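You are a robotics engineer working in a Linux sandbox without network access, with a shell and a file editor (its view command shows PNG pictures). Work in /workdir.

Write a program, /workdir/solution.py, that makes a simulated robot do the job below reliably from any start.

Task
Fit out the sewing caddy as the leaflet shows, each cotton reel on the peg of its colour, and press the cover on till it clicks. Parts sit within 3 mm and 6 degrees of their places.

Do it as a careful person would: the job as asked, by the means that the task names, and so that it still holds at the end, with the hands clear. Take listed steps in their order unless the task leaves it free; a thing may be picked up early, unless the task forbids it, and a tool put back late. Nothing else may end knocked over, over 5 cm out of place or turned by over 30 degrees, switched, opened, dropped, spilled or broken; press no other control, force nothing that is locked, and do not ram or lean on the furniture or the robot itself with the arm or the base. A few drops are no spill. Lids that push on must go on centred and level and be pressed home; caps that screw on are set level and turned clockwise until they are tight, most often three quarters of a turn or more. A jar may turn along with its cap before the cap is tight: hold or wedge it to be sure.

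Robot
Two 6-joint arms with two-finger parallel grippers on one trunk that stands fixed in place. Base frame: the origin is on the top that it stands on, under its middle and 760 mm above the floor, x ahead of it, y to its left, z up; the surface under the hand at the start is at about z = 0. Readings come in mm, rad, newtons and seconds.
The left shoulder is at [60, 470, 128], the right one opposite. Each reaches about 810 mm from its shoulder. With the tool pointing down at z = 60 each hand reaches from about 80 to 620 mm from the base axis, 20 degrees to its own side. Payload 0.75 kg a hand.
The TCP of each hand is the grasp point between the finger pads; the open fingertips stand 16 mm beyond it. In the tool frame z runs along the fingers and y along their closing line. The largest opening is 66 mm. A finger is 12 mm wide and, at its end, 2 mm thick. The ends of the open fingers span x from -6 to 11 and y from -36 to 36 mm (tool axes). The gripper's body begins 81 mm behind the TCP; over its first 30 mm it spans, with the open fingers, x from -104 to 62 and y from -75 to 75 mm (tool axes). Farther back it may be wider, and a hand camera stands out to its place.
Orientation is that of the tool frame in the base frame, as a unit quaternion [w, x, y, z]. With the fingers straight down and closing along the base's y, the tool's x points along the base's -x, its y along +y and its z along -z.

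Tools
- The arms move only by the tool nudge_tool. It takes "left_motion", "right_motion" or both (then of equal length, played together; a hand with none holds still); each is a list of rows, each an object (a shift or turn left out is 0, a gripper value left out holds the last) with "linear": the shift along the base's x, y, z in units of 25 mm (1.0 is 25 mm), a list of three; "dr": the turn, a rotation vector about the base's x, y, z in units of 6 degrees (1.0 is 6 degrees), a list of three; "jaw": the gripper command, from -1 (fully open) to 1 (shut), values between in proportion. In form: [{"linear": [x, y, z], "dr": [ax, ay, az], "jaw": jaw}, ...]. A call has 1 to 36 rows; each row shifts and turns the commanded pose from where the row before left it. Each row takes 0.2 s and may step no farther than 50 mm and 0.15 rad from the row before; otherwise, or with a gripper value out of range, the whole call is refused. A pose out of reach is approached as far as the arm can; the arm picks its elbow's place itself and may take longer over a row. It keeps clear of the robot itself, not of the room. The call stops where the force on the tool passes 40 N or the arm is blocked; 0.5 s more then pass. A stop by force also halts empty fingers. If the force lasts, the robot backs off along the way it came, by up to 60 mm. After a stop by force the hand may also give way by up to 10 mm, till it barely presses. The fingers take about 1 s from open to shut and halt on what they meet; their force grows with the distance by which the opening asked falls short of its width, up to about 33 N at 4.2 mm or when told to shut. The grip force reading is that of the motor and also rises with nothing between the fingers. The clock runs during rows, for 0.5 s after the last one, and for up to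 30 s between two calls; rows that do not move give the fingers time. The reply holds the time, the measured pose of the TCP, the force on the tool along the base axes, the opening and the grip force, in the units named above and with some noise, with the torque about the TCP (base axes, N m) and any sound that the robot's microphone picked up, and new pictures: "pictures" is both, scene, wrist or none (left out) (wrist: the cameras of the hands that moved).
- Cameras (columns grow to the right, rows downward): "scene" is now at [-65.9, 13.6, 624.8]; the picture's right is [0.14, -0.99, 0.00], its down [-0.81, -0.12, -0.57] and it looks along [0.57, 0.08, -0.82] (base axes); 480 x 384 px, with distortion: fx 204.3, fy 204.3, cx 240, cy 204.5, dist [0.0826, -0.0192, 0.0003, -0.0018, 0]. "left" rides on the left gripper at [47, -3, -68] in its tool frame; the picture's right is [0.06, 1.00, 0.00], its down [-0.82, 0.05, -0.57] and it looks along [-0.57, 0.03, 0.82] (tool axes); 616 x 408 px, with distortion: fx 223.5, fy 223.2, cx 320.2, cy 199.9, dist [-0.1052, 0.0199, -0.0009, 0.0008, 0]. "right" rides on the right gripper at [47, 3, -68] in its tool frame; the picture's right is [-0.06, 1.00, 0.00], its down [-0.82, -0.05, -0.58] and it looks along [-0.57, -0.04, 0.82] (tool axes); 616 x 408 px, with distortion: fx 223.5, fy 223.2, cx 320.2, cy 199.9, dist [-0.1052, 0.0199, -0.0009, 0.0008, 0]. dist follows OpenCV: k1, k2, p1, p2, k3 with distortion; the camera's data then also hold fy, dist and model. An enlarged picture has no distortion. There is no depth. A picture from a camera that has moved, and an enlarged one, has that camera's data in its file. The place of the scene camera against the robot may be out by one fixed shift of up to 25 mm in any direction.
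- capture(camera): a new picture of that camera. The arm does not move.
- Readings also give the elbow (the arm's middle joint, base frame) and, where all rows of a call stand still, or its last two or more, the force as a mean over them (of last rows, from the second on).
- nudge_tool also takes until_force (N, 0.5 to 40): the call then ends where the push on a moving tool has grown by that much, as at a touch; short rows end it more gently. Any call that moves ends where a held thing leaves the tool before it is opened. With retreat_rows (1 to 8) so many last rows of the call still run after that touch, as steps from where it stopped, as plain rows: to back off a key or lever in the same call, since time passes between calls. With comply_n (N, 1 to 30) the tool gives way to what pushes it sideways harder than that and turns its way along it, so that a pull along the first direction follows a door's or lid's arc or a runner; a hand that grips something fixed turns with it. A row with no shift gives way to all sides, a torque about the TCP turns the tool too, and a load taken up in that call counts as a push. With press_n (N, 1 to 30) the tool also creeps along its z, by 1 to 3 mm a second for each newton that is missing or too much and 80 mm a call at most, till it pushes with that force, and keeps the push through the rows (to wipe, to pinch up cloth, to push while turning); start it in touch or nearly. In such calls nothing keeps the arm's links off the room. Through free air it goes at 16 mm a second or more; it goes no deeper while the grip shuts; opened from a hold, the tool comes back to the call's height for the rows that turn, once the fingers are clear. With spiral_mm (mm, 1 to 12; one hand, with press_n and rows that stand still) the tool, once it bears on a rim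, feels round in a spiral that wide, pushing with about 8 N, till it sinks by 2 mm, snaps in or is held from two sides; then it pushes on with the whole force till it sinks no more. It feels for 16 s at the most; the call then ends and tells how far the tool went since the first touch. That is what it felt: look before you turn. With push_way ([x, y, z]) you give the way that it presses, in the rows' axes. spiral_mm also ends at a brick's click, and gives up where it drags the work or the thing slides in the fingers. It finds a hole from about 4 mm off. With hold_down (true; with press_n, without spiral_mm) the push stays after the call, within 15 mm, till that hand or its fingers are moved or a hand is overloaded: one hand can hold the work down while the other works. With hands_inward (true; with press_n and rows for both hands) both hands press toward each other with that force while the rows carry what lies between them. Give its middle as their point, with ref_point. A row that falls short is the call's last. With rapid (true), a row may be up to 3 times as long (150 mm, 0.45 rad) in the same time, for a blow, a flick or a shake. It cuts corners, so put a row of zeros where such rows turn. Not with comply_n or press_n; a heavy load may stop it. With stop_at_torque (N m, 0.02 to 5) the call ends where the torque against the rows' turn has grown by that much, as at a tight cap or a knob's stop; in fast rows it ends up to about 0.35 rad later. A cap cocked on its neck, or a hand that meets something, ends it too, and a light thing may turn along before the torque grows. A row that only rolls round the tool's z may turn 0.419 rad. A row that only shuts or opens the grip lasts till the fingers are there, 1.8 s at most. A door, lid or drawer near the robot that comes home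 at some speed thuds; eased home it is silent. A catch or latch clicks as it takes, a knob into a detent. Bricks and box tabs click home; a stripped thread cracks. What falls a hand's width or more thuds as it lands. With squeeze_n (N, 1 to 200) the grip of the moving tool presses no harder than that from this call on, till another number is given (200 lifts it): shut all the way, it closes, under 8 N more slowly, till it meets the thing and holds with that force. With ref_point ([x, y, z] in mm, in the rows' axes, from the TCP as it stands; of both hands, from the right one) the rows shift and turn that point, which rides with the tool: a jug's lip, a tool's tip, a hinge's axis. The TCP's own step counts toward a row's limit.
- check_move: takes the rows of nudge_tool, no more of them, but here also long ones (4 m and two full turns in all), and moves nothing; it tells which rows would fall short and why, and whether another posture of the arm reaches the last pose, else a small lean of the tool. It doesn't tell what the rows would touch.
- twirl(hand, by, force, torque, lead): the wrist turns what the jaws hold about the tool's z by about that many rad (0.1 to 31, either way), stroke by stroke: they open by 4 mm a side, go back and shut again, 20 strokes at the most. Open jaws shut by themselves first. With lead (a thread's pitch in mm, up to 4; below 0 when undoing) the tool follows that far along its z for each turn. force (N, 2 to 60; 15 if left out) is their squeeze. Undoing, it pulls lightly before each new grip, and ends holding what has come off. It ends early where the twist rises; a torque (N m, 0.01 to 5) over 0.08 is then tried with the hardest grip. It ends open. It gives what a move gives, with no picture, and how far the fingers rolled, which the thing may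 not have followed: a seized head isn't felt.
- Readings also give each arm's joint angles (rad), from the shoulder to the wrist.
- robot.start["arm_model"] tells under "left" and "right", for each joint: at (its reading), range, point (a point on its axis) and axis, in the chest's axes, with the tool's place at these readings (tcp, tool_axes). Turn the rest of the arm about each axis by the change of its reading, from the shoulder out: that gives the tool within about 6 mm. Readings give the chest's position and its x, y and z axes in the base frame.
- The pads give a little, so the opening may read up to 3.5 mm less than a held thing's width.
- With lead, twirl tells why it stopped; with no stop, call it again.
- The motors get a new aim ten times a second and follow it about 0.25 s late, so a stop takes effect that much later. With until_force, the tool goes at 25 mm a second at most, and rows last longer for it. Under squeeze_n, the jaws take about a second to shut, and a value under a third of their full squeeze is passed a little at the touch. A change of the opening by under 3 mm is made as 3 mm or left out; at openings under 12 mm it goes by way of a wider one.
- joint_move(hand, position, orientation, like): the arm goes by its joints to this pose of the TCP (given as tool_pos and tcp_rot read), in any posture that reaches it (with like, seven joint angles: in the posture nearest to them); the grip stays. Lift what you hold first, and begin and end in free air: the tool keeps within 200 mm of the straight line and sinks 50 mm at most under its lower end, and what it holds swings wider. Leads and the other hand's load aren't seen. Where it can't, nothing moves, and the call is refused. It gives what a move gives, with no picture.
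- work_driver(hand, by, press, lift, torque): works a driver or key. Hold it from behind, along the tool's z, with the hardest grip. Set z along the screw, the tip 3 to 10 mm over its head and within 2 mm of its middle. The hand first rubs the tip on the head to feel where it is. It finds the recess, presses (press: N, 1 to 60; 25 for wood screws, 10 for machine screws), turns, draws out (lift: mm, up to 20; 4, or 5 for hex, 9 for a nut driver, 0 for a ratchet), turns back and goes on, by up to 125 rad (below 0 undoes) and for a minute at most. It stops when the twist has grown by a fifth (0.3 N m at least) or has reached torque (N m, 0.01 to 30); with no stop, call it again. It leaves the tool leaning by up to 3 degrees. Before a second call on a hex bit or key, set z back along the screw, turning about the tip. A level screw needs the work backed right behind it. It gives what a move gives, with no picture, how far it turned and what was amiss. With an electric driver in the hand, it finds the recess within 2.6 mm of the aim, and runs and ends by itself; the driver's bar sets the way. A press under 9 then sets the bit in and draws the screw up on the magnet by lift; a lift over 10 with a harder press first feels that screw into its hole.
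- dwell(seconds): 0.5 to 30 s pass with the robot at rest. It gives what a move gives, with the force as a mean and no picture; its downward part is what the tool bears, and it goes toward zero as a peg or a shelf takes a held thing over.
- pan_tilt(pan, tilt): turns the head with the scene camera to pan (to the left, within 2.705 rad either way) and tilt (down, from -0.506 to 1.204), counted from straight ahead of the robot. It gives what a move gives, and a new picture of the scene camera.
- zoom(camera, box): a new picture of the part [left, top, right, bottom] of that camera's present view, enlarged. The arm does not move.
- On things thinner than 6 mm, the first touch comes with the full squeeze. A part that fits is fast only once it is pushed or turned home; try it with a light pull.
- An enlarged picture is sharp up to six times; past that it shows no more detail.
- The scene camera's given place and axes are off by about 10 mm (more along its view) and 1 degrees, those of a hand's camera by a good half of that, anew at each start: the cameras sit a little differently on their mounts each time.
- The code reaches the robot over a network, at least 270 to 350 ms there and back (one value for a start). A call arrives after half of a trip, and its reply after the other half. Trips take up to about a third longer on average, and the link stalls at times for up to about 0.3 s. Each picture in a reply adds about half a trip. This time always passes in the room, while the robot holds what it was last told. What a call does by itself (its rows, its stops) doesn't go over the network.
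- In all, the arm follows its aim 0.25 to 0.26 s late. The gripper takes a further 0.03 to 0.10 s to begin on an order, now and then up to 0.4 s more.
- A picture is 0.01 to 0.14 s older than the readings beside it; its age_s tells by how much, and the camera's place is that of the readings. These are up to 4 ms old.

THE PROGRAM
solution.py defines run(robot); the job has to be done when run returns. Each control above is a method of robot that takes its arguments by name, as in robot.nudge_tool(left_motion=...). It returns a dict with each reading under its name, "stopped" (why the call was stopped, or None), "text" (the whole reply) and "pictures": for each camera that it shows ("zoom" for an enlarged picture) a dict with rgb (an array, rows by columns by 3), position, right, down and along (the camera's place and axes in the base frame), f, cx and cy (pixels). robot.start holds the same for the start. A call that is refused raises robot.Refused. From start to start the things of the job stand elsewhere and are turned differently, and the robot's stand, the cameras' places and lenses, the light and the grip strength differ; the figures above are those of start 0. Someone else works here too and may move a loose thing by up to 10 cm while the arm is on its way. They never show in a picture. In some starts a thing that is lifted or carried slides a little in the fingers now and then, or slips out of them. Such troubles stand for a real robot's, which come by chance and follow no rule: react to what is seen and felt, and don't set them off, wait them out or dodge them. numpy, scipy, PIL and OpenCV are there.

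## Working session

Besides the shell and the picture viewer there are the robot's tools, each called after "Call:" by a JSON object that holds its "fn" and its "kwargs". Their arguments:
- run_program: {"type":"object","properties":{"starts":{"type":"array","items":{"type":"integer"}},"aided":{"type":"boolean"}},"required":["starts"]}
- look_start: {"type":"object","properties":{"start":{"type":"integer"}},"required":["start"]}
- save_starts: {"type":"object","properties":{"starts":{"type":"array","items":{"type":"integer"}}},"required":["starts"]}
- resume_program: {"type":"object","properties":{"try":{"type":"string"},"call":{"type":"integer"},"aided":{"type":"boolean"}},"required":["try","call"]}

Start 0 reads:
clock: 0.0
left_tool_pos: [314.8, 276.0, 280.5]
left_tcp_rot: [-0.006, 0.002, 1.0, 0.005]
left_force: [0.1, -0.9, 0.0]
left_wrist_torque: [-0.01, -0.02, 0.01]
left_gripper_width: 65.9
left_grasp_force: 0.0
left_joint angles: [0.651, -0.106, 0.0, 1.518, 0.0, 1.747, 0.648]
left_elbow: [81.8, 452.8, 433.1]
right_tool_pos: [394.4, -470.7, 201.8]
right_tcp_rot: [-0.01, 0.003, 1.0, 0.001]
right_force: [0.4, -0.1, -0.2]
right_wrist_torque: [0.0, -0.01, 0.03]
right_gripper_width: 65.9
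right_grasp_force: 0.0
right_joint angles: [-0.002, -0.065, 0.0, 1.735, 0.002, 1.492, 0.003]
right_elbow: [99.9, -469.8, 430.8]
chest position: [-0.1, -0.0, 128.0]
chest axes: [[1.0, 0.0, 0.0], [0.0, 1.0, 0.0], [0.0, 0.0, 1.0]]
head pan, tilt: [0.143, 0.96]
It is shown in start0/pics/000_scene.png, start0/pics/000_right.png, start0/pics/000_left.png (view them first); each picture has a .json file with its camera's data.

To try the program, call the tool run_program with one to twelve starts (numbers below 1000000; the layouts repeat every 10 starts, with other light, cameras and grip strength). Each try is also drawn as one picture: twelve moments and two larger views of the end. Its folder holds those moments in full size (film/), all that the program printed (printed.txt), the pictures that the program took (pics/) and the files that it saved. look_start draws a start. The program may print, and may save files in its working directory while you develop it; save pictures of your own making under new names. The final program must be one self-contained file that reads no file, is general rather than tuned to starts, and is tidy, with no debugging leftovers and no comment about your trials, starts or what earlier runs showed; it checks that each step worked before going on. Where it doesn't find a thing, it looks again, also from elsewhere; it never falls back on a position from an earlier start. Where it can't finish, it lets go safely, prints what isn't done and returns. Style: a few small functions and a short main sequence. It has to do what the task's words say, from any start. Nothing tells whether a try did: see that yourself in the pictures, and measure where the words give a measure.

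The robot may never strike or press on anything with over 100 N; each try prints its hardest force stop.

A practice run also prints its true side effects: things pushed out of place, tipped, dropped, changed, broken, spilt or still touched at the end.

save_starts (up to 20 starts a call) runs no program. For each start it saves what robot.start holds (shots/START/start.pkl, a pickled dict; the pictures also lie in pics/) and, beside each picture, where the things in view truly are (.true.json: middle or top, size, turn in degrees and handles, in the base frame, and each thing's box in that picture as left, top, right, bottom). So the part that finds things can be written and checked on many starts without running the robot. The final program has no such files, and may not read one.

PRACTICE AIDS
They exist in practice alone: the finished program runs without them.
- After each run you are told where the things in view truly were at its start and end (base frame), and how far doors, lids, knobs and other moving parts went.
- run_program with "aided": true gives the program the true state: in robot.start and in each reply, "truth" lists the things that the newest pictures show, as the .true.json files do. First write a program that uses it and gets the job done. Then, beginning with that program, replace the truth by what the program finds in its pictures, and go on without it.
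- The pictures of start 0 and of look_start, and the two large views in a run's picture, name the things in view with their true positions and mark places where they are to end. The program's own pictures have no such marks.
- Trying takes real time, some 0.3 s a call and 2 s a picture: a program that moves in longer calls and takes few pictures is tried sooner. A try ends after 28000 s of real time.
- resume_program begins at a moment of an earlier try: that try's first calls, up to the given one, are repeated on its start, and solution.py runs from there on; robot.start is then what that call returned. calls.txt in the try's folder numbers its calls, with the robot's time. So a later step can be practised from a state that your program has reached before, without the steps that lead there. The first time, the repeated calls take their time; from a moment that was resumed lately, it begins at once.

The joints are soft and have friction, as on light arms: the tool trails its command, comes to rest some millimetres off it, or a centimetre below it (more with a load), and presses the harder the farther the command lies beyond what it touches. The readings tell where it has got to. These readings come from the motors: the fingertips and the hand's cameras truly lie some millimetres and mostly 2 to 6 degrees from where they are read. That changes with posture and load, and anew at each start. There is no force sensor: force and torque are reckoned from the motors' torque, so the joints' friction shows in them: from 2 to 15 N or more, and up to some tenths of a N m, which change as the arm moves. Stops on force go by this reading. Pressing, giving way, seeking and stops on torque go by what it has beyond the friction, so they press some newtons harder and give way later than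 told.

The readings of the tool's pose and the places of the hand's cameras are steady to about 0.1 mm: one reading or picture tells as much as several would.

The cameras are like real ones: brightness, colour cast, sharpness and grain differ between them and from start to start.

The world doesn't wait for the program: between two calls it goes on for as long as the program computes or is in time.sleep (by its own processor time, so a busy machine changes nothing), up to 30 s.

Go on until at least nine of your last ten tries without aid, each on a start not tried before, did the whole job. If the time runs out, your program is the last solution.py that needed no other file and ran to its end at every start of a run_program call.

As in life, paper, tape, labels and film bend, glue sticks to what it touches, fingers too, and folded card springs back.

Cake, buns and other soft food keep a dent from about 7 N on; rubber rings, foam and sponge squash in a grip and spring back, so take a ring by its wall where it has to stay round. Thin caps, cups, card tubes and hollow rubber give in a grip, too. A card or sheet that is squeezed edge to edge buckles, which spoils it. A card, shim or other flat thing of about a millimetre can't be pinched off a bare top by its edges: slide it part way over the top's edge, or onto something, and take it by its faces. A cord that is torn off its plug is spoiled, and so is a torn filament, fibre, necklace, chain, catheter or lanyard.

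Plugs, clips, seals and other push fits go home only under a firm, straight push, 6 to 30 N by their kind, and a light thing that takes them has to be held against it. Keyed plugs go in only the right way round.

```bash
cd /workdir; ls -laR . | head -50; cat start0/pics/*.json; nproc; free -g
```

```text
.:
total 16
drwxr-xr-x  4 agent agent 4096 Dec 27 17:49 .
drwxr-xr-x 22 root  root  4096 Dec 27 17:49 ..
drwxr-xr-x  2 agent agent 4096 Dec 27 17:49 pics
drwxr-xr-x  3 agent agent 4096 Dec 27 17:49 start0

./pics:
total 8
drwxr-xr-x 2 agent agent 4096 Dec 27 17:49 .
drwxr-xr-x 4 agent agent 4096 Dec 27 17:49 ..

./start0:
total 12
drwxr-xr-x 3 agent agent 4096 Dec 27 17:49 .
drwxr-xr-x 4 agent agent 4096 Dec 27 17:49 ..
drwxr-xr-x 2 agent agent 4096 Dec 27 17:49 pics

./start0/pics:
total 1028
drwxr-xr-x 2 agent agent   4096 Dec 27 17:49 .
drwxr-xr-x 3 agent agent   4096 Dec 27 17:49 ..
-rw-r--r-- 1 agent agent    274 Jan  1  1970 000_left.json
-rw-r--r-- 1 agent agent 368630 Jan  1  1970 000_left.png
-rw-r--r-- 1 agent agent    275 Jan  1  1970 000_right.json
-rw-r--r-- 1 agent agent 377541 Jan  1  1970 000_right.png
-rw-r--r-- 1 agent agent    273 Jan  1  1970 000_scene.json
-rw-r--r-- 1 agent agent 280922 Jan  1  1970 000_scene.png
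{"position": [268.4, 272.2, 349.3], "right": [-0.0578, 0.9983, 0.0122], "down": [0.8238, 0.0407, 0.5654], "along": [0.5639, 0.0427, -0.8247], "f": 223.5, "cx": 320.2, "cy": 199.9, "fy": 223.2, "dist": [-0.1052, 0.0199, -0.0009, 0.0008, 0], "model": "radial", "age_s": 0.085}{"position": [348.5, -467.8, 270.8], "right": [0.0656, 0.9978, 0.0006], "down": [0.8279, -0.0547, 0.5582], "along": [0.557, -0.0361, -0.8297], "f": 223.5, "cx": 320.2, "cy": 199.9, "fy": 223.2, "dist": [-0.1052, 0.0199, -0.0009, 0.0008, 0], "model": "radial", "age_s": 0.109}{"position": [-65.9, 13.6, 624.8], "right": [0.1431, -0.9897, 0.0], "down": [-0.8108, -0.1172, -0.5735], "along": [0.5676, 0.0821, -0.8192], "f": 204.3, "cx": 240.0, "cy": 204.5, "fy": 204.3, "dist": [0.0826, -0.0192, 0.0003, -0.0018, 0], "model": "radial", "age_s": 0.081}2
               total        used        free      shared  buff/cache   available
Mem:               3           0           3           0           0           3
Swap:              0           0           0
```

View /workdir/start0/pics/000_scene.png

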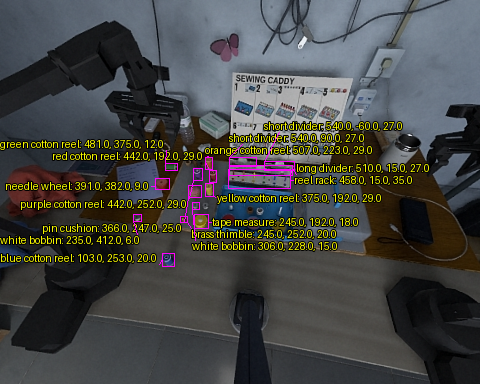

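View /workdir/start0/pics/000_left.png

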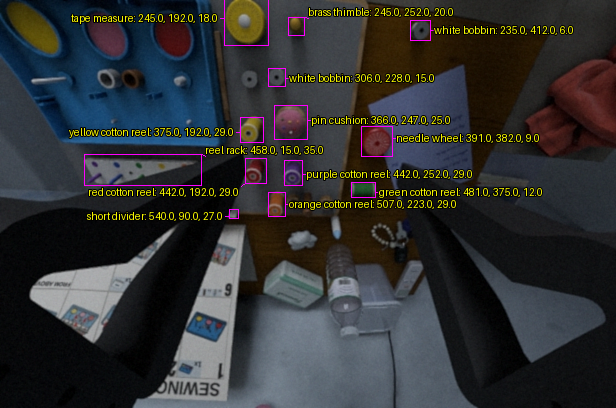

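View /workdir/start0/pics/000_right.png

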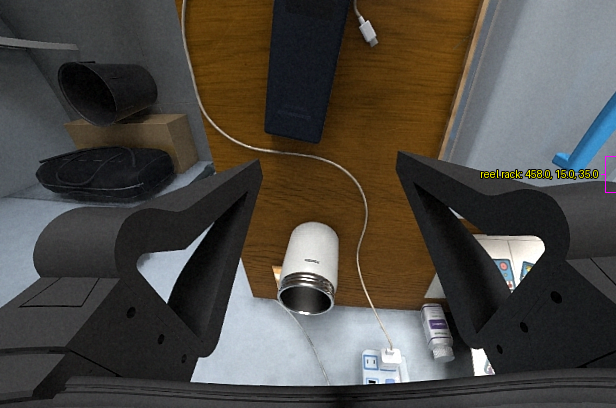

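Call:
{"fn": "save_starts", "kwargs": {"starts": [0,1,2,3,4,5,6,7,8,9]}}

```text
shots/0: start.pkl, pics/000_scene.true.json, pics/000_right.true.json, pics/000_left.true.json
shots/1: start.pkl, pics/000_scene.true.json, pics/000_right.true.json, pics/000_left.true.json
shots/2: start.pkl, pics/000_scene.true.json, pics/000_right.true.json, pics/000_left.true.json
shots/3: start.pkl, pics/000_scene.true.json, pics/000_right.true.json, pics/000_left.true.json
shots/4: start.pkl, pics/000_scene.true.json, pics/000_right.true.json, pics/000_left.true.json
shots/5: start.pkl, pics/000_scene.true.json, pics/000_right.true.json, pics/000_left.true.json
shots/6: start.pkl, pics/000_scene.true.json, pics/000_right.true.json, pics/000_left.true.json
shots/7: start.pkl, pics/000_scene.true.json, pics/000_right.true.json, pics/000_left.true.json
shots/8: start.pkl, pics/000_scene.true.json, pics/000_right.true.json, pics/000_left.true.json
shots/9: start.pkl, pics/000_scene.true.json, pics/000_right.true.json, pics/000_left.true.json
```

Call:
{"fn": "look_start", "kwargs": {"start": 1}}

```text
clock: 0.0
left_tool_pos: [265.0, 325.1, 340.0]
left_tcp_rot: [-0.006, 0.0, 1.0, 0.005]
left_force: [0.6, 0.4, -0.1]
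left_wrist_torque: [0.03, -0.02, 0.01]
left_gripper_width: 65.9
left_grasp_force: 0.1
left_joint angles: [0.616, -0.281, 0.0, 1.487, 0.0, 1.953, 0.614]
left_elbow: [38.9, 484.9, 433.0]
right_tool_pos: [286.7, -8.2, 216.5]
right_tcp_rot: [-0.005, -0.005, 1.0, -0.01]
right_force: [1.2, 2.2, 0.4]
right_wrist_torque: [-0.05, 0.0, -0.02]
right_gripper_width: 65.9
right_grasp_force: 0.2
right_joint angles: [1.114, 0.67, 0.0, 0.597, 0.002, 1.899, 1.103]
right_elbow: [162.9, -261.1, 326.1]
chest position: [0.2, -0.0, 128.1]
chest axes: [[1.0, 0.0, 0.0], [0.0, 1.0, 0.0], [0.0, 0.0, 1.0]]
head pan, tilt: [0.052, 1.087]
pictures: runs/002_start1/pics/000_scene.png, runs/002_start1/pics/000_right.png, runs/002_start1/pics/000_left.png
```

```bash
cd /workdir; cat shots/0/pics/000_scene.true.json; echo; cat shots/0/pics/000_left.true.json; echo; ls -R shots/0 runs; python3 -c "
import pickle
d=pickle.load(open('shots/0/start.pkl','rb'))
for k,v in d.items():
    if k!='pictures': print(k, v)
print({k:{a:(b if a!='rgb' else b.shape) for a,b in v.items()} for k,v in d['pictures'].items()})
"; python3 -V; pip list 2>/dev/null
```

```text
{"time_s": 0.0, "things": [{"name": "reel rack", "centre": [458.0, 15.0, 35.0], "size": [236.0, 46.0, 36.0], "yaw": -90.0, "tilt": 0, "foot_top_z": [17.0, 53.0], "box": [228, 169, 290, 188]}, {"name": "red cotton reel", "centre": [442.0, 192.0, 29.0], "size": [25.0, 24.0, 40.0], "yaw": -90.0, "tilt": 0, "foot_top_z": [9.0, 49.0], "box": [209, 170, 216, 182]}, {"name": "orange cotton reel", "centre": [507.0, 223.0, 29.0], "size": [25.0, 24.0, 40.0], "yaw": 43.0, "tilt": 0, "foot_top_z": [9.0, 49.0], "box": [205, 157, 212, 169]}, {"name": "yellow cotton reel", "centre": [375.0, 192.0, 29.0], "size": [25.0, 24.0, 40.0], "yaw": -90.0, "tilt": 0, "foot_top_z":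 [9.0, 49.0], "box": [205, 183, 213, 196]}, {"name": "green cotton reel", "centre": [481.0, 375.0, 12.0], "size": [25.0, 24.0, 40.0], "yaw": -177.0, "tilt": 90, "foot_top_z": [-4.0, 27.0], "box": [165, 163, 177, 170]}, {"name": "blue cotton reel", "centre": [103.0, 253.0, 20.0], "size": [25.0, 24.0, 40.0], "yaw": 7.0, "tilt": 0, "foot_top_z": [0.0, 40.0], "box": [162, 253, 174, 266]}, {"name": "purple cotton reel", "centre": [442.0, 252.0, 29.0], "size": [25.0, 24.0, 40.0], "yaw": -90.0, "tilt": 0, "foot_top_z": [9.0, 49.0], "box": [193, 168, 202, 180]}, {"name": "long divider", "centre": [510.0, 15.0, 27.0], "size": [252.0, 3.0, 35.0], "yaw": -90.0, "tilt": 0, "foot_top_z": [9.0, 44.0], "box": [229, 165, 292, 175]}, {"name": "short divider", "centre": [540.0, 90.0, 27.0], "size": [114.0, 3.0, 35.0], "yaw": -90.0, "tilt": 0, "foot_top_z": [9.0, 44.0], "box": [229, 157, 256, 166]}, {"name": "short divider", "centre": [540.0, -60.0, 27.0], "size": [114.0, 3.0, 35.0], "yaw": -90.0, "tilt": 0, "foot_top_z": [9.0, 44.0], "box": [264, 161, 294, 170]}, {"name": "needle wheel", "centre": [391.0, 382.0, 9.0], "size": [46.0, 46.0, 17.0], "yaw": -170.0, "tilt": 0, "foot_top_z": [0.0, 17.0], "box": [155, 178, 169, 189]}, {"name": "tape measure", "centre": [245.0, 192.0, 18.0], "size": [46.0, 46.0, 17.0], "yaw": -90.0, "tilt": 0, "foot_top_z": [9.0, 26.0], "box": [194, 214, 208, 228]}, {"name": "pin cushion", "centre": [366.0, 247.0, 25.0], "size": [46.0, 46.0, 32.0], "yaw": 162.0, "tilt": 0, "foot_top_z": [9.0, 42.0], "box": [188, 185, 201, 197]}, {"name": "brass thimble", "centre": [245.0, 252.0, 20.0], "size": [18.0, 17.0, 22.0], "yaw": -90.0, "tilt": 0, "foot_top_z": [9.0, 31.0], "box": [180, 216, 187, 222]}, {"name": "white bobbin", "centre": [235.0, 412.0, 6.0], "size": [20.0,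 19.0, 12.0], "yaw": -21.0, "tilt": 0, "foot_top_z": [0.0, 12.0], "box": [133, 214, 141, 221]}, {"name": "white bobbin", "centre": [306.0, 228.0, 15.0], "size": [20.0, 19.0, 12.0], "yaw": 15.0, "tilt": 0, "foot_top_z": [9.0, 21.0], "box": [192, 202, 199, 209]}]}
{"time_s": 0.0, "things": [{"name": "reel rack", "centre": [458.0, 15.0, 35.0], "size": [236.0, 46.0, 36.0], "yaw": -90.0, "tilt": 0, "foot_top_z": [17.0, 53.0], "box": [84, 154, 201, 185]}, {"name": "red cotton reel", "centre": [442.0, 192.0, 29.0], "size": [25.0, 24.0, 40.0], "yaw": -90.0, "tilt": 0, "foot_top_z": [9.0, 49.0], "box": [245, 158, 266, 183]}, {"name": "orange cotton reel", "centre": [507.0, 223.0, 29.0], "size": [25.0, 24.0, 40.0], "yaw": 43.0, "tilt": 0, "foot_top_z": [9.0, 49.0], "box": [268, 192, 285, 216]}, {"name": "yellow cotton reel", "centre": [375.0, 192.0, 29.0], "size": [25.0, 24.0, 40.0], "yaw": -90.0, "tilt": 0, "foot_top_z": [9.0, 49.0], "box": [240, 117, 263, 142]}, {"name": "green cotton reel", "centre": [481.0, 375.0, 12.0], "size": [25.0, 24.0, 40.0], "yaw": -177.0, "tilt": 90, "foot_top_z": [-4.0, 27.0], "box": [351, 182, 375, 197]}, {"name": "blue cotton reel", "centre": [103.0, 253.0, 20.0], "size": [25.0, 24.0, 40.0], "yaw": 7.0, "tilt": 0, "foot_top_z": [0.0, 40.0]}, {"name": "purple cotton reel", "centre": [442.0, 252.0, 29.0], "size": [25.0, 24.0, 40.0], "yaw": -90.0, "tilt": 0, "foot_top_z": [9.0, 49.0], "box": [284, 160, 302, 185]}, {"name": "long divider", "centre": [510.0, 15.0, 27.0], "size": [252.0, 3.0, 35.0], "yaw": -90.0, "tilt": 0, "foot_top_z": [9.0, 44.0]}, {"name": "short divider", "centre": [540.0, 90.0, 27.0], "size": [114.0, 3.0, 35.0], "yaw": -90.0, "tilt": 0, "foot_top_z": [9.0, 44.0], "box": [229, 209, 238, 218]}, {"name": "short divider", "centre": [540.0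, -60.0, 27.0], "size": [114.0, 3.0, 35.0], "yaw": -90.0, "tilt": 0, "foot_top_z": [9.0, 44.0]}, {"name": "needle wheel", "centre": [391.0, 382.0, 9.0], "size": [46.0, 46.0, 17.0], "yaw": -170.0, "tilt": 0, "foot_top_z": [0.0, 17.0], "box": [361, 126, 392, 156]}, {"name": "tape measure", "centre": [245.0, 192.0, 18.0], "size": [46.0, 46.0, 17.0], "yaw": -90.0, "tilt": 0, "foot_top_z": [9.0, 26.0], "box": [224, -3, 268, 45]}, {"name": "pin cushion", "centre": [366.0, 247.0, 25.0], "size": [46.0, 46.0, 32.0], "yaw": 162.0, "tilt": 0, "foot_top_z": [9.0, 42.0], "box": [274, 105, 307, 139]}, {"name": "brass thimble", "centre": [245.0, 252.0, 20.0], "size": [18.0, 17.0, 22.0], "yaw": -90.0, "tilt": 0, "foot_top_z": [9.0, 31.0], "box": [288, 17, 304, 35]}, {"name": "white bobbin", "centre": [235.0, 412.0, 6.0], "size": [20.0, 19.0, 12.0], "yaw": -21.0, "tilt": 0, "foot_top_z": [0.0, 12.0], "box": [410, 20, 430, 40]}, {"name": "white bobbin", "centre": [306.0, 228.0, 15.0], "size": [20.0, 19.0, 12.0], "yaw": 15.0, "tilt": 0, "foot_top_z": [9.0, 21.0], "box": [268, 68, 285, 86]}]}
runs:
002_start1

runs/002_start1:
pics

runs/002_start1/pics:
000_left.json
000_left.png
000_right.json
000_right.png
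000_scene.json
000_scene.png

shots/0:
pics
start.pkl

shots/0/pics:
000_left.json
000_left.png
000_left.true.json
000_right.json
000_right.png
000_right.true.json
000_scene.json
000_scene.png
000_scene.true.json
stopped None
text clock: 0.0
left_tool_pos: [314.8, 276.0, 280.5]
left_tcp_rot: [-0.006, 0.002, 1.0, 0.005]
left_force: [0.1, -0.9, 0.0]
left_wrist_torque: [-0.01, -0.02, 0.01]
left_gripper_width: 65.9
left_grasp_force: 0.0
left_joint angles: [0.651, -0.106, 0.0, 1.518, 0.0, 1.747, 0.648]
left_elbow: [81.8, 452.8, 433.1]
right_tool_pos: [394.4, -470.7, 201.8]
right_tcp_rot: [-0.01, 0.003, 1.0, 0.001]
right_force: [0.4, -0.1, -0.2]
right_wrist_torque: [0.0, -0.01, 0.03]
right_gripper_width: 65.9
right_grasp_force: 0.0
right_joint angles: [-0.002, -0.065, 0.0, 1.735, 0.002, 1.492, 0.003]
right_elbow: [99.9, -469.8, 430.8]
chest position: [-0.1, -0.0, 128.0]
chest axes: [[1.0, 0.0, 0.0], [0.0, 1.0, 0.0], [0.0, 0.0, 1.0]]
head pan, tilt: [0.143, 0.96]
clock 0.0
left_tool_pos [314.8, 276.0, 280.5]
left_tcp_rot [-0.006, 0.002, 1.0, 0.005]
left_force [0.1, -0.9, 0.0]
left_wrist_torque [-0.01, -0.02, 0.01]
left_gripper_width 65.9
left_grasp_force 0.0
left_joint angles [0.651, -0.106, 0.0, 1.518, 0.0, 1.747, 0.648]
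left_elbow [81.8, 452.8, 433.1]
right_tool_pos [394.4, -470.7, 201.8]
right_tcp_rot [-0.01, 0.003, 1.0, 0.001]
right_force [0.4, -0.1, -0.2]
right_wrist_torque [0.0, -0.01, 0.03]
right_gripper_width 65.9
right_grasp_force 0.0
right_joint angles [-0.002, -0.065, 0.0, 1.735, 0.002, 1.492, 0.003]
right_elbow [99.9, -469.8, 430.8]
chest position [-0.1, -0.0, 128.0]
chest axes [[1.0, 0.0, 0.0], [0.0, 1.0, 0.0], [0.0, 0.0, 1.0]]
head pan, tilt [0.143, 0.96]
arm_model {'left': {'at': [0.65136, -0.10647, 0.0, 1.51791, -0.00035, 1.74707, 0.64699], 'range': [[-3.05433, 3.05433], [-1.81514, 1.22173], [0.0, 0.0], [0.03491, 3.10669], [-3.05433, 3.05433], [-1.8326, 2.19911], [-3.05433, 3.05433]], 'point': [[60.0, 470.0, -48.0], [60.0, 470.0, 0.0], [60.0, 470.0, 0.0], [81.7, 453.4, 304.7], [238.8, 333.7, 336.4], [317.3, 273.8, 352.3], [315.9, 275.0, 247.5]], 'axis': [[0.0, 0.0, -1.0], [0.6063, 0.7953, 0.0], [0.0, 0.0, 0.0], [0.6063, 0.7953, 0.0], [-0.7852, 0.5986, -0.1587], [0.6062, 0.7953, 0.0004], [0.0132, -0.0106, 0.9999]], 'slides': [False, False, False, False, False, False, False], 'tcp': [314.7, 276.0, 152.6], 'tool_axes': [[-0.9999, 0.0034, 0.0124], [0.0035, 0.9999, 0.0105], [-0.0124, 0.0106, -0.9999]]}, 'right': {'at': [-0.00244, -0.06475, 0.0, 1.73468, 0.00122, 1.49278, 0.00401], 'range': [[-3.05433, 3.05433], [-1.81514, 1.22173], [0.0, 0.0], [0.03491, 3.10669], [-3.05433, 3.05433], [-1.8326, 2.19911], [-3.05433, 3.05433]], 'point': [[60.0, -470.0, -48.0], [60.0, -470.0, 0.0], [60.0, -470.0, 0.0], [100.0, -470.1, 303.3], [299.0, -470.6, 283.5], [398.5, -470.9, 273.6], [396.3, -470.7, 168.9]], 'axis': [[0.0, 0.0, 1.0], [0.0025, 1.0, 0.0], [0.0, 0.0, 0.0], [0.0025, 1.0, 0.0], [0.9951, -0.0025, -0.0989], [0.0026, 1.0, 0.0013], [-0.0209, 0.0013, -0.9998]], 'slides': [False, False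, False, False, False, False, False], 'tcp': [394.4, -470.6, 73.9], 'tool_axes': [[-0.9998, 0.0074, 0.0202], [0.0074, 1.0, 0.0012], [-0.0201, 0.0013, -0.9998]]}}
{'scene': {'position': array([-65.9,  13.6, 624.8]), 'right': array([ 0.1431, -0.9897,  0.    ]), 'down': array([-0.8108, -0.1172, -0.5735]), 'along': array([ 0.5676,  0.0821, -0.8192]), 'f': 204.3, 'cx': 240.0, 'cy': 204.5, 'fy': 204.3, 'dist': array([ 0.0826, -0.0192,  0.0003, -0.0018,  0.    ]), 'model': 'radial', 'age_s': 0.081, 'rgb': (384, 480, 3)}, 'right': {'position': array([ 348.5, -467.8,  270.8]), 'right': array([6.560e-02, 9.978e-01, 6.000e-04]), 'down': array([ 0.8279, -0.0547,  0.5582]), 'along': array([ 0.557 , -0.0361, -0.8297]), 'f': 223.5, 'cx': 320.2, 'cy': 199.9, 'fy': 223.2, 'dist': array([-0.1052,  0.0199, -0.0009,  0.0008,  0.    ]), 'model': 'radial', 'age_s': 0.109, 'rgb': (408, 616, 3)}, 'left': {'position': array([268.4, 272.2, 349.3]), 'right': array([-0.0578,  0.9983,  0.0122]), 'down': array([0.8238, 0.0407, 0.5654]), 'along': array([ 0.5639,  0.0427, -0.8247]), 'f': 223.5, 'cx': 320.2, 'cy': 199.9, 'fy': 223.2, 'dist': array([-0.1052,  0.0199, -0.0009,  0.0008,  0.    ]), 'model': 'radial', 'age_s': 0.085, 'rgb': (408, 616, 3)}}
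Python 3.13.15
```

View /workdir/runs/002_start1/pics/000_scene.png

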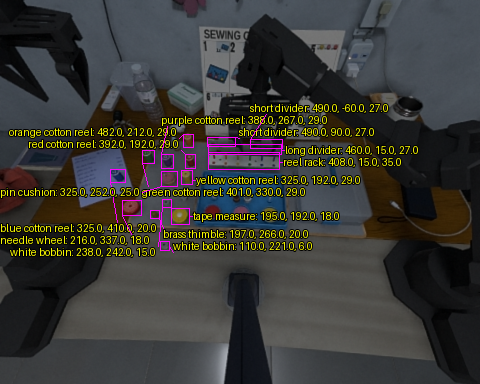

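```bash
cd /workdir; cat > solution.py <<'E'
def run(robot):
    r=robot.zoom(camera='scene', box=[225,65,355,150])
    print(r['text'])
    print({k:(v if k!='rgb' else v.shape) for k,v in r['pictures']['zoom'].items()})
    for b in ([228,68,293,120],[285,70,355,125],[225,105,305,160],[280,105,355,160],[215,150,305,240],[150,145,230,235],[120,130,320,280]):
        r=robot.zoom(camera='scene', box=b)
E
```

```text
(no output)
```

Call:
{"fn": "run_program", "kwargs": {"starts": [0]}}

```text
start 0: the program ran to its end; ended at 5 s after 8 calls; force stops 0; side effects: none; picture: runs/003_start0/film.png
truly, at the start (base frame, mm): reel rack middle [458.0, 15.0, 35.0], turned -90.0 degrees; red cotton reel middle [442.0, 192.0, 29.0], turned -90.0 degrees; orange cotton reel middle [507.0, 223.0, 29.0], turned 43.0 degrees; yellow cotton reel middle [375.0, 192.0, 29.0], turned -90.0 degrees; green cotton reel middle [481.0, 375.0, 12.0], turned -177.0 degrees; blue cotton reel middle [103.0, 253.0, 20.0], turned 7.0 degrees; purple cotton reel middle [442.0, 252.0, 29.0], turned -90.0 degrees; long divider middle [510.0, 15.0, 27.0], turned -90.0 degrees; short divider middle [540.0, 90.0, 27.0], turned -90.0 degrees; short divider middle [540.0, -60.0, 27.0], turned -90.0 degrees; needle wheel middle [391.0, 382.0, 9.0], turned -170.0 degrees; tape measure middle [245.0, 192.0, 18.0], turned -90.0 degrees; pin cushion middle [366.0, 247.0, 25.0], turned 162.0 degrees; brass thimble middle [245.0, 252.0, 20.0], turned -90.0 degrees; white bobbin middle [235.0, 412.0, 6.0], turned -21.0 degrees; white bobbin middle [306.0, 228.0, 15.0], turned 15.0 degrees
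truly, at the end (base frame, mm): reel rack middle [458.0, 15.0, 35.0], turned -90.0 degrees; red cotton reel middle [442.0, 192.0, 29.0], turned -90.0 degrees; orange cotton reel middle [507.0, 223.0, 29.0], turned 43.0 degrees; yellow cotton reel middle [375.0, 192.0, 29.0], turned -90.0 degrees; green cotton reel middle [481.0, 375.0, 12.0], turned -177.0 degrees; blue cotton reel middle [103.0, 253.0, 20.0], turned 7.0 degrees; purple cotton reel middle [442.0, 252.0, 29.0], turned -90.0 degrees; long divider middle [510.0, 15.0, 27.0], turned -90.0 degrees; short divider middle [540.0, 90.0, 27.0], turned -90.0 degrees; short divider middle [540.0, -60.0, 27.0], turned -90.0 degrees; needle wheel middle [391.0, 382.0, 9.0], turned -170.0 degrees; tape measure middle [245.0, 192.0, 18.0], turned -90.0 degrees; pin cushion middle [366.0, 247.0, 25.0], turned 162.0 degrees; brass thimble middle [245.0, 252.0, 20.0], turned -90.0 degrees; white bobbin middle [235.0, 412.0, 6.0], turned -21.0 degrees; white bobbin middle [306.0, 228.0, 15.0], turned 15.0 degrees
3.77 times; it has an f, cx and cy of its own
{'position': array([-65.9,  13.6, 624.8]), 'right': array([ 0.1431, -0.9897,  0.    ]), 'down': array([-0.8108, -0.1172, -0.5735]), 'along': array([ 0.5676,  0.082 , -0.8192]), 'f': 771.2, 'cx': 56.1, 'cy': 547.3, 'age_s': 0.077, 'rgb': (384, 480, 3)}
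```

```bash
cd /workdir; ls -R runs/003_start0; cat runs/003_start0/calls.txt
```

```text
runs/003_start0:
calls.txt
film
film.png
pics
printed.txt
solution.py

runs/003_start0/film:
00_0s.png
01_0s.png
02_0s.png
03_0s.png
04_0s.png
05_0s.png
06_5s.png
07_5s.png
08_5s.png
09_5s.png
10_5s.png
11_5s.png

runs/003_start0/pics:
000_left.json
000_left.png
000_right.json
000_right.png
000_scene.json
000_scene.png
001_zoom.json
001_zoom.png
002_zoom.json
002_zoom.png
003_zoom.json
003_zoom.png
004_zoom.json
004_zoom.png
005_zoom.json
005_zoom.png
006_zoom.json
006_zoom.png
007_zoom.json
007_zoom.png
008_zoom.json
008_zoom.png
1 0.2 s zoom
2 0.8 s zoom
3 1.5 s zoom
4 2.1 s zoom
5 2.7 s zoom
6 3.3 s zoom
7 3.9 s zoom
8 4.5 s zoom
```

View /workdir/runs/003_start0/film.png

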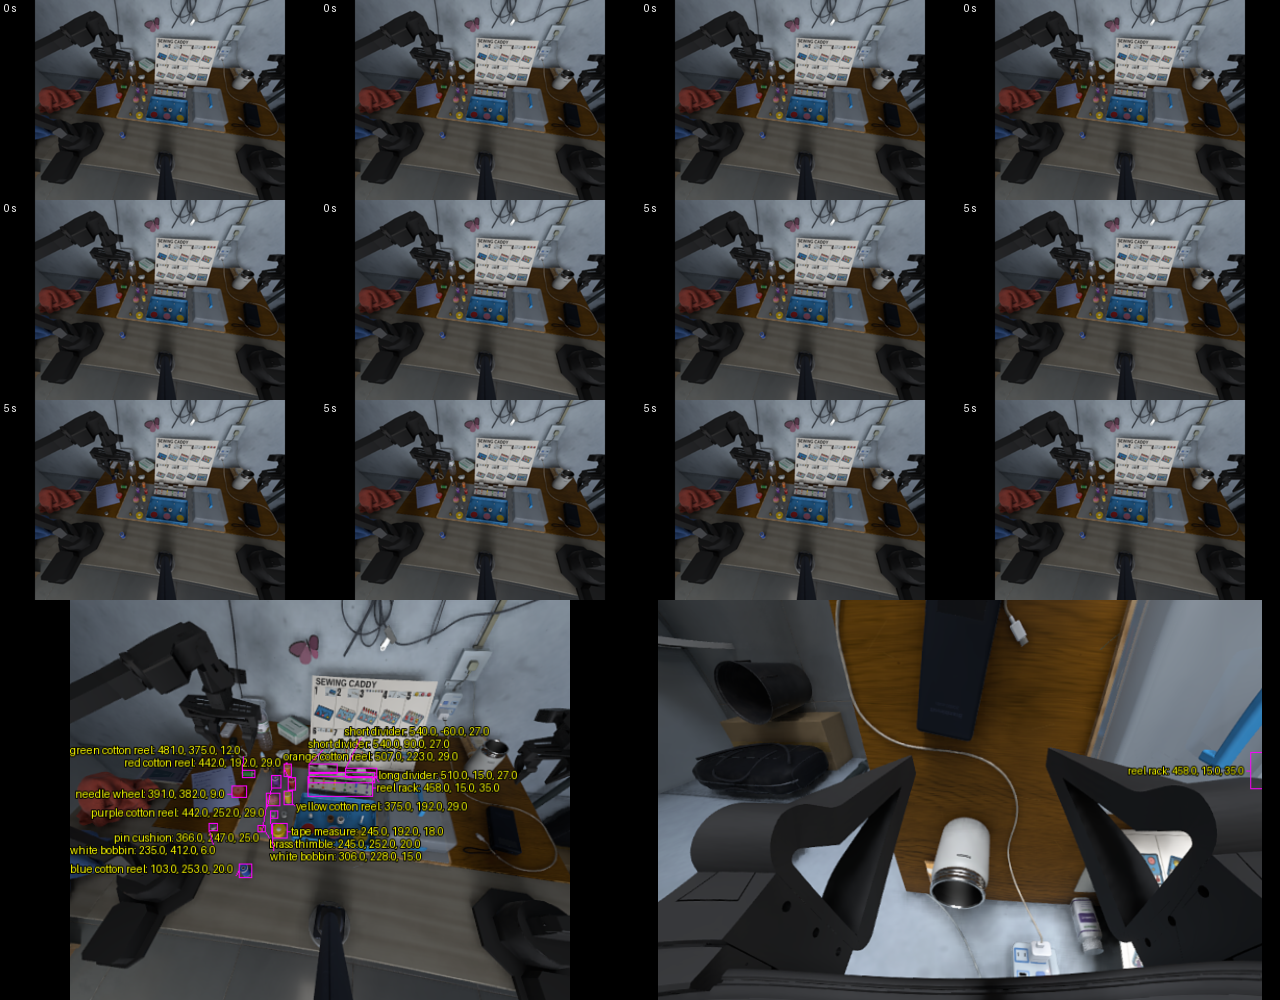

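```bash
cd /workdir; cat > mont.py <<'E'
import sys,cv2,numpy as np
def mont(files,out,cols=2,s=1.0):
    ims=[cv2.imread(f) if isinstance(f,str) else f for f in files]
    ims=[cv2.resize(i,None,fx=s,fy=s,interpolation=cv2.INTER_CUBIC if s>=1 else cv2.INTER_AREA) for i in ims]
    h=max(i.shape[0] for i in ims); w=max(i.shape[1] for i in ims)
    rows=(len(ims)+cols-1)//cols
    M=np.zeros((rows*h,cols*w,3),np.uint8)
    for k,i in enumerate(ims):
        M[k//cols*h:k//cols*h+i.shape[0],k%cols*w:k%cols*w+i.shape[1]]=i
    cv2.imwrite(out,M)
if __name__=='__main__':
    mont(sys.argv[4:],sys.argv[1],int(sys.argv[2]),float(sys.argv[3]))
E
mkdir -p v; P=runs/003_start0/pics; python3 mont.py v/a.png 2 1.6 $P/002_zoom.png $P/003_zoom.png $P/004_zoom.png $P/005_zoom.png; python3 mont.py v/b.png 2 1.6 $P/001_zoom.png $P/006_zoom.png $P/007_zoom.png $P/008_zoom.png
```

```text
(no output)
```

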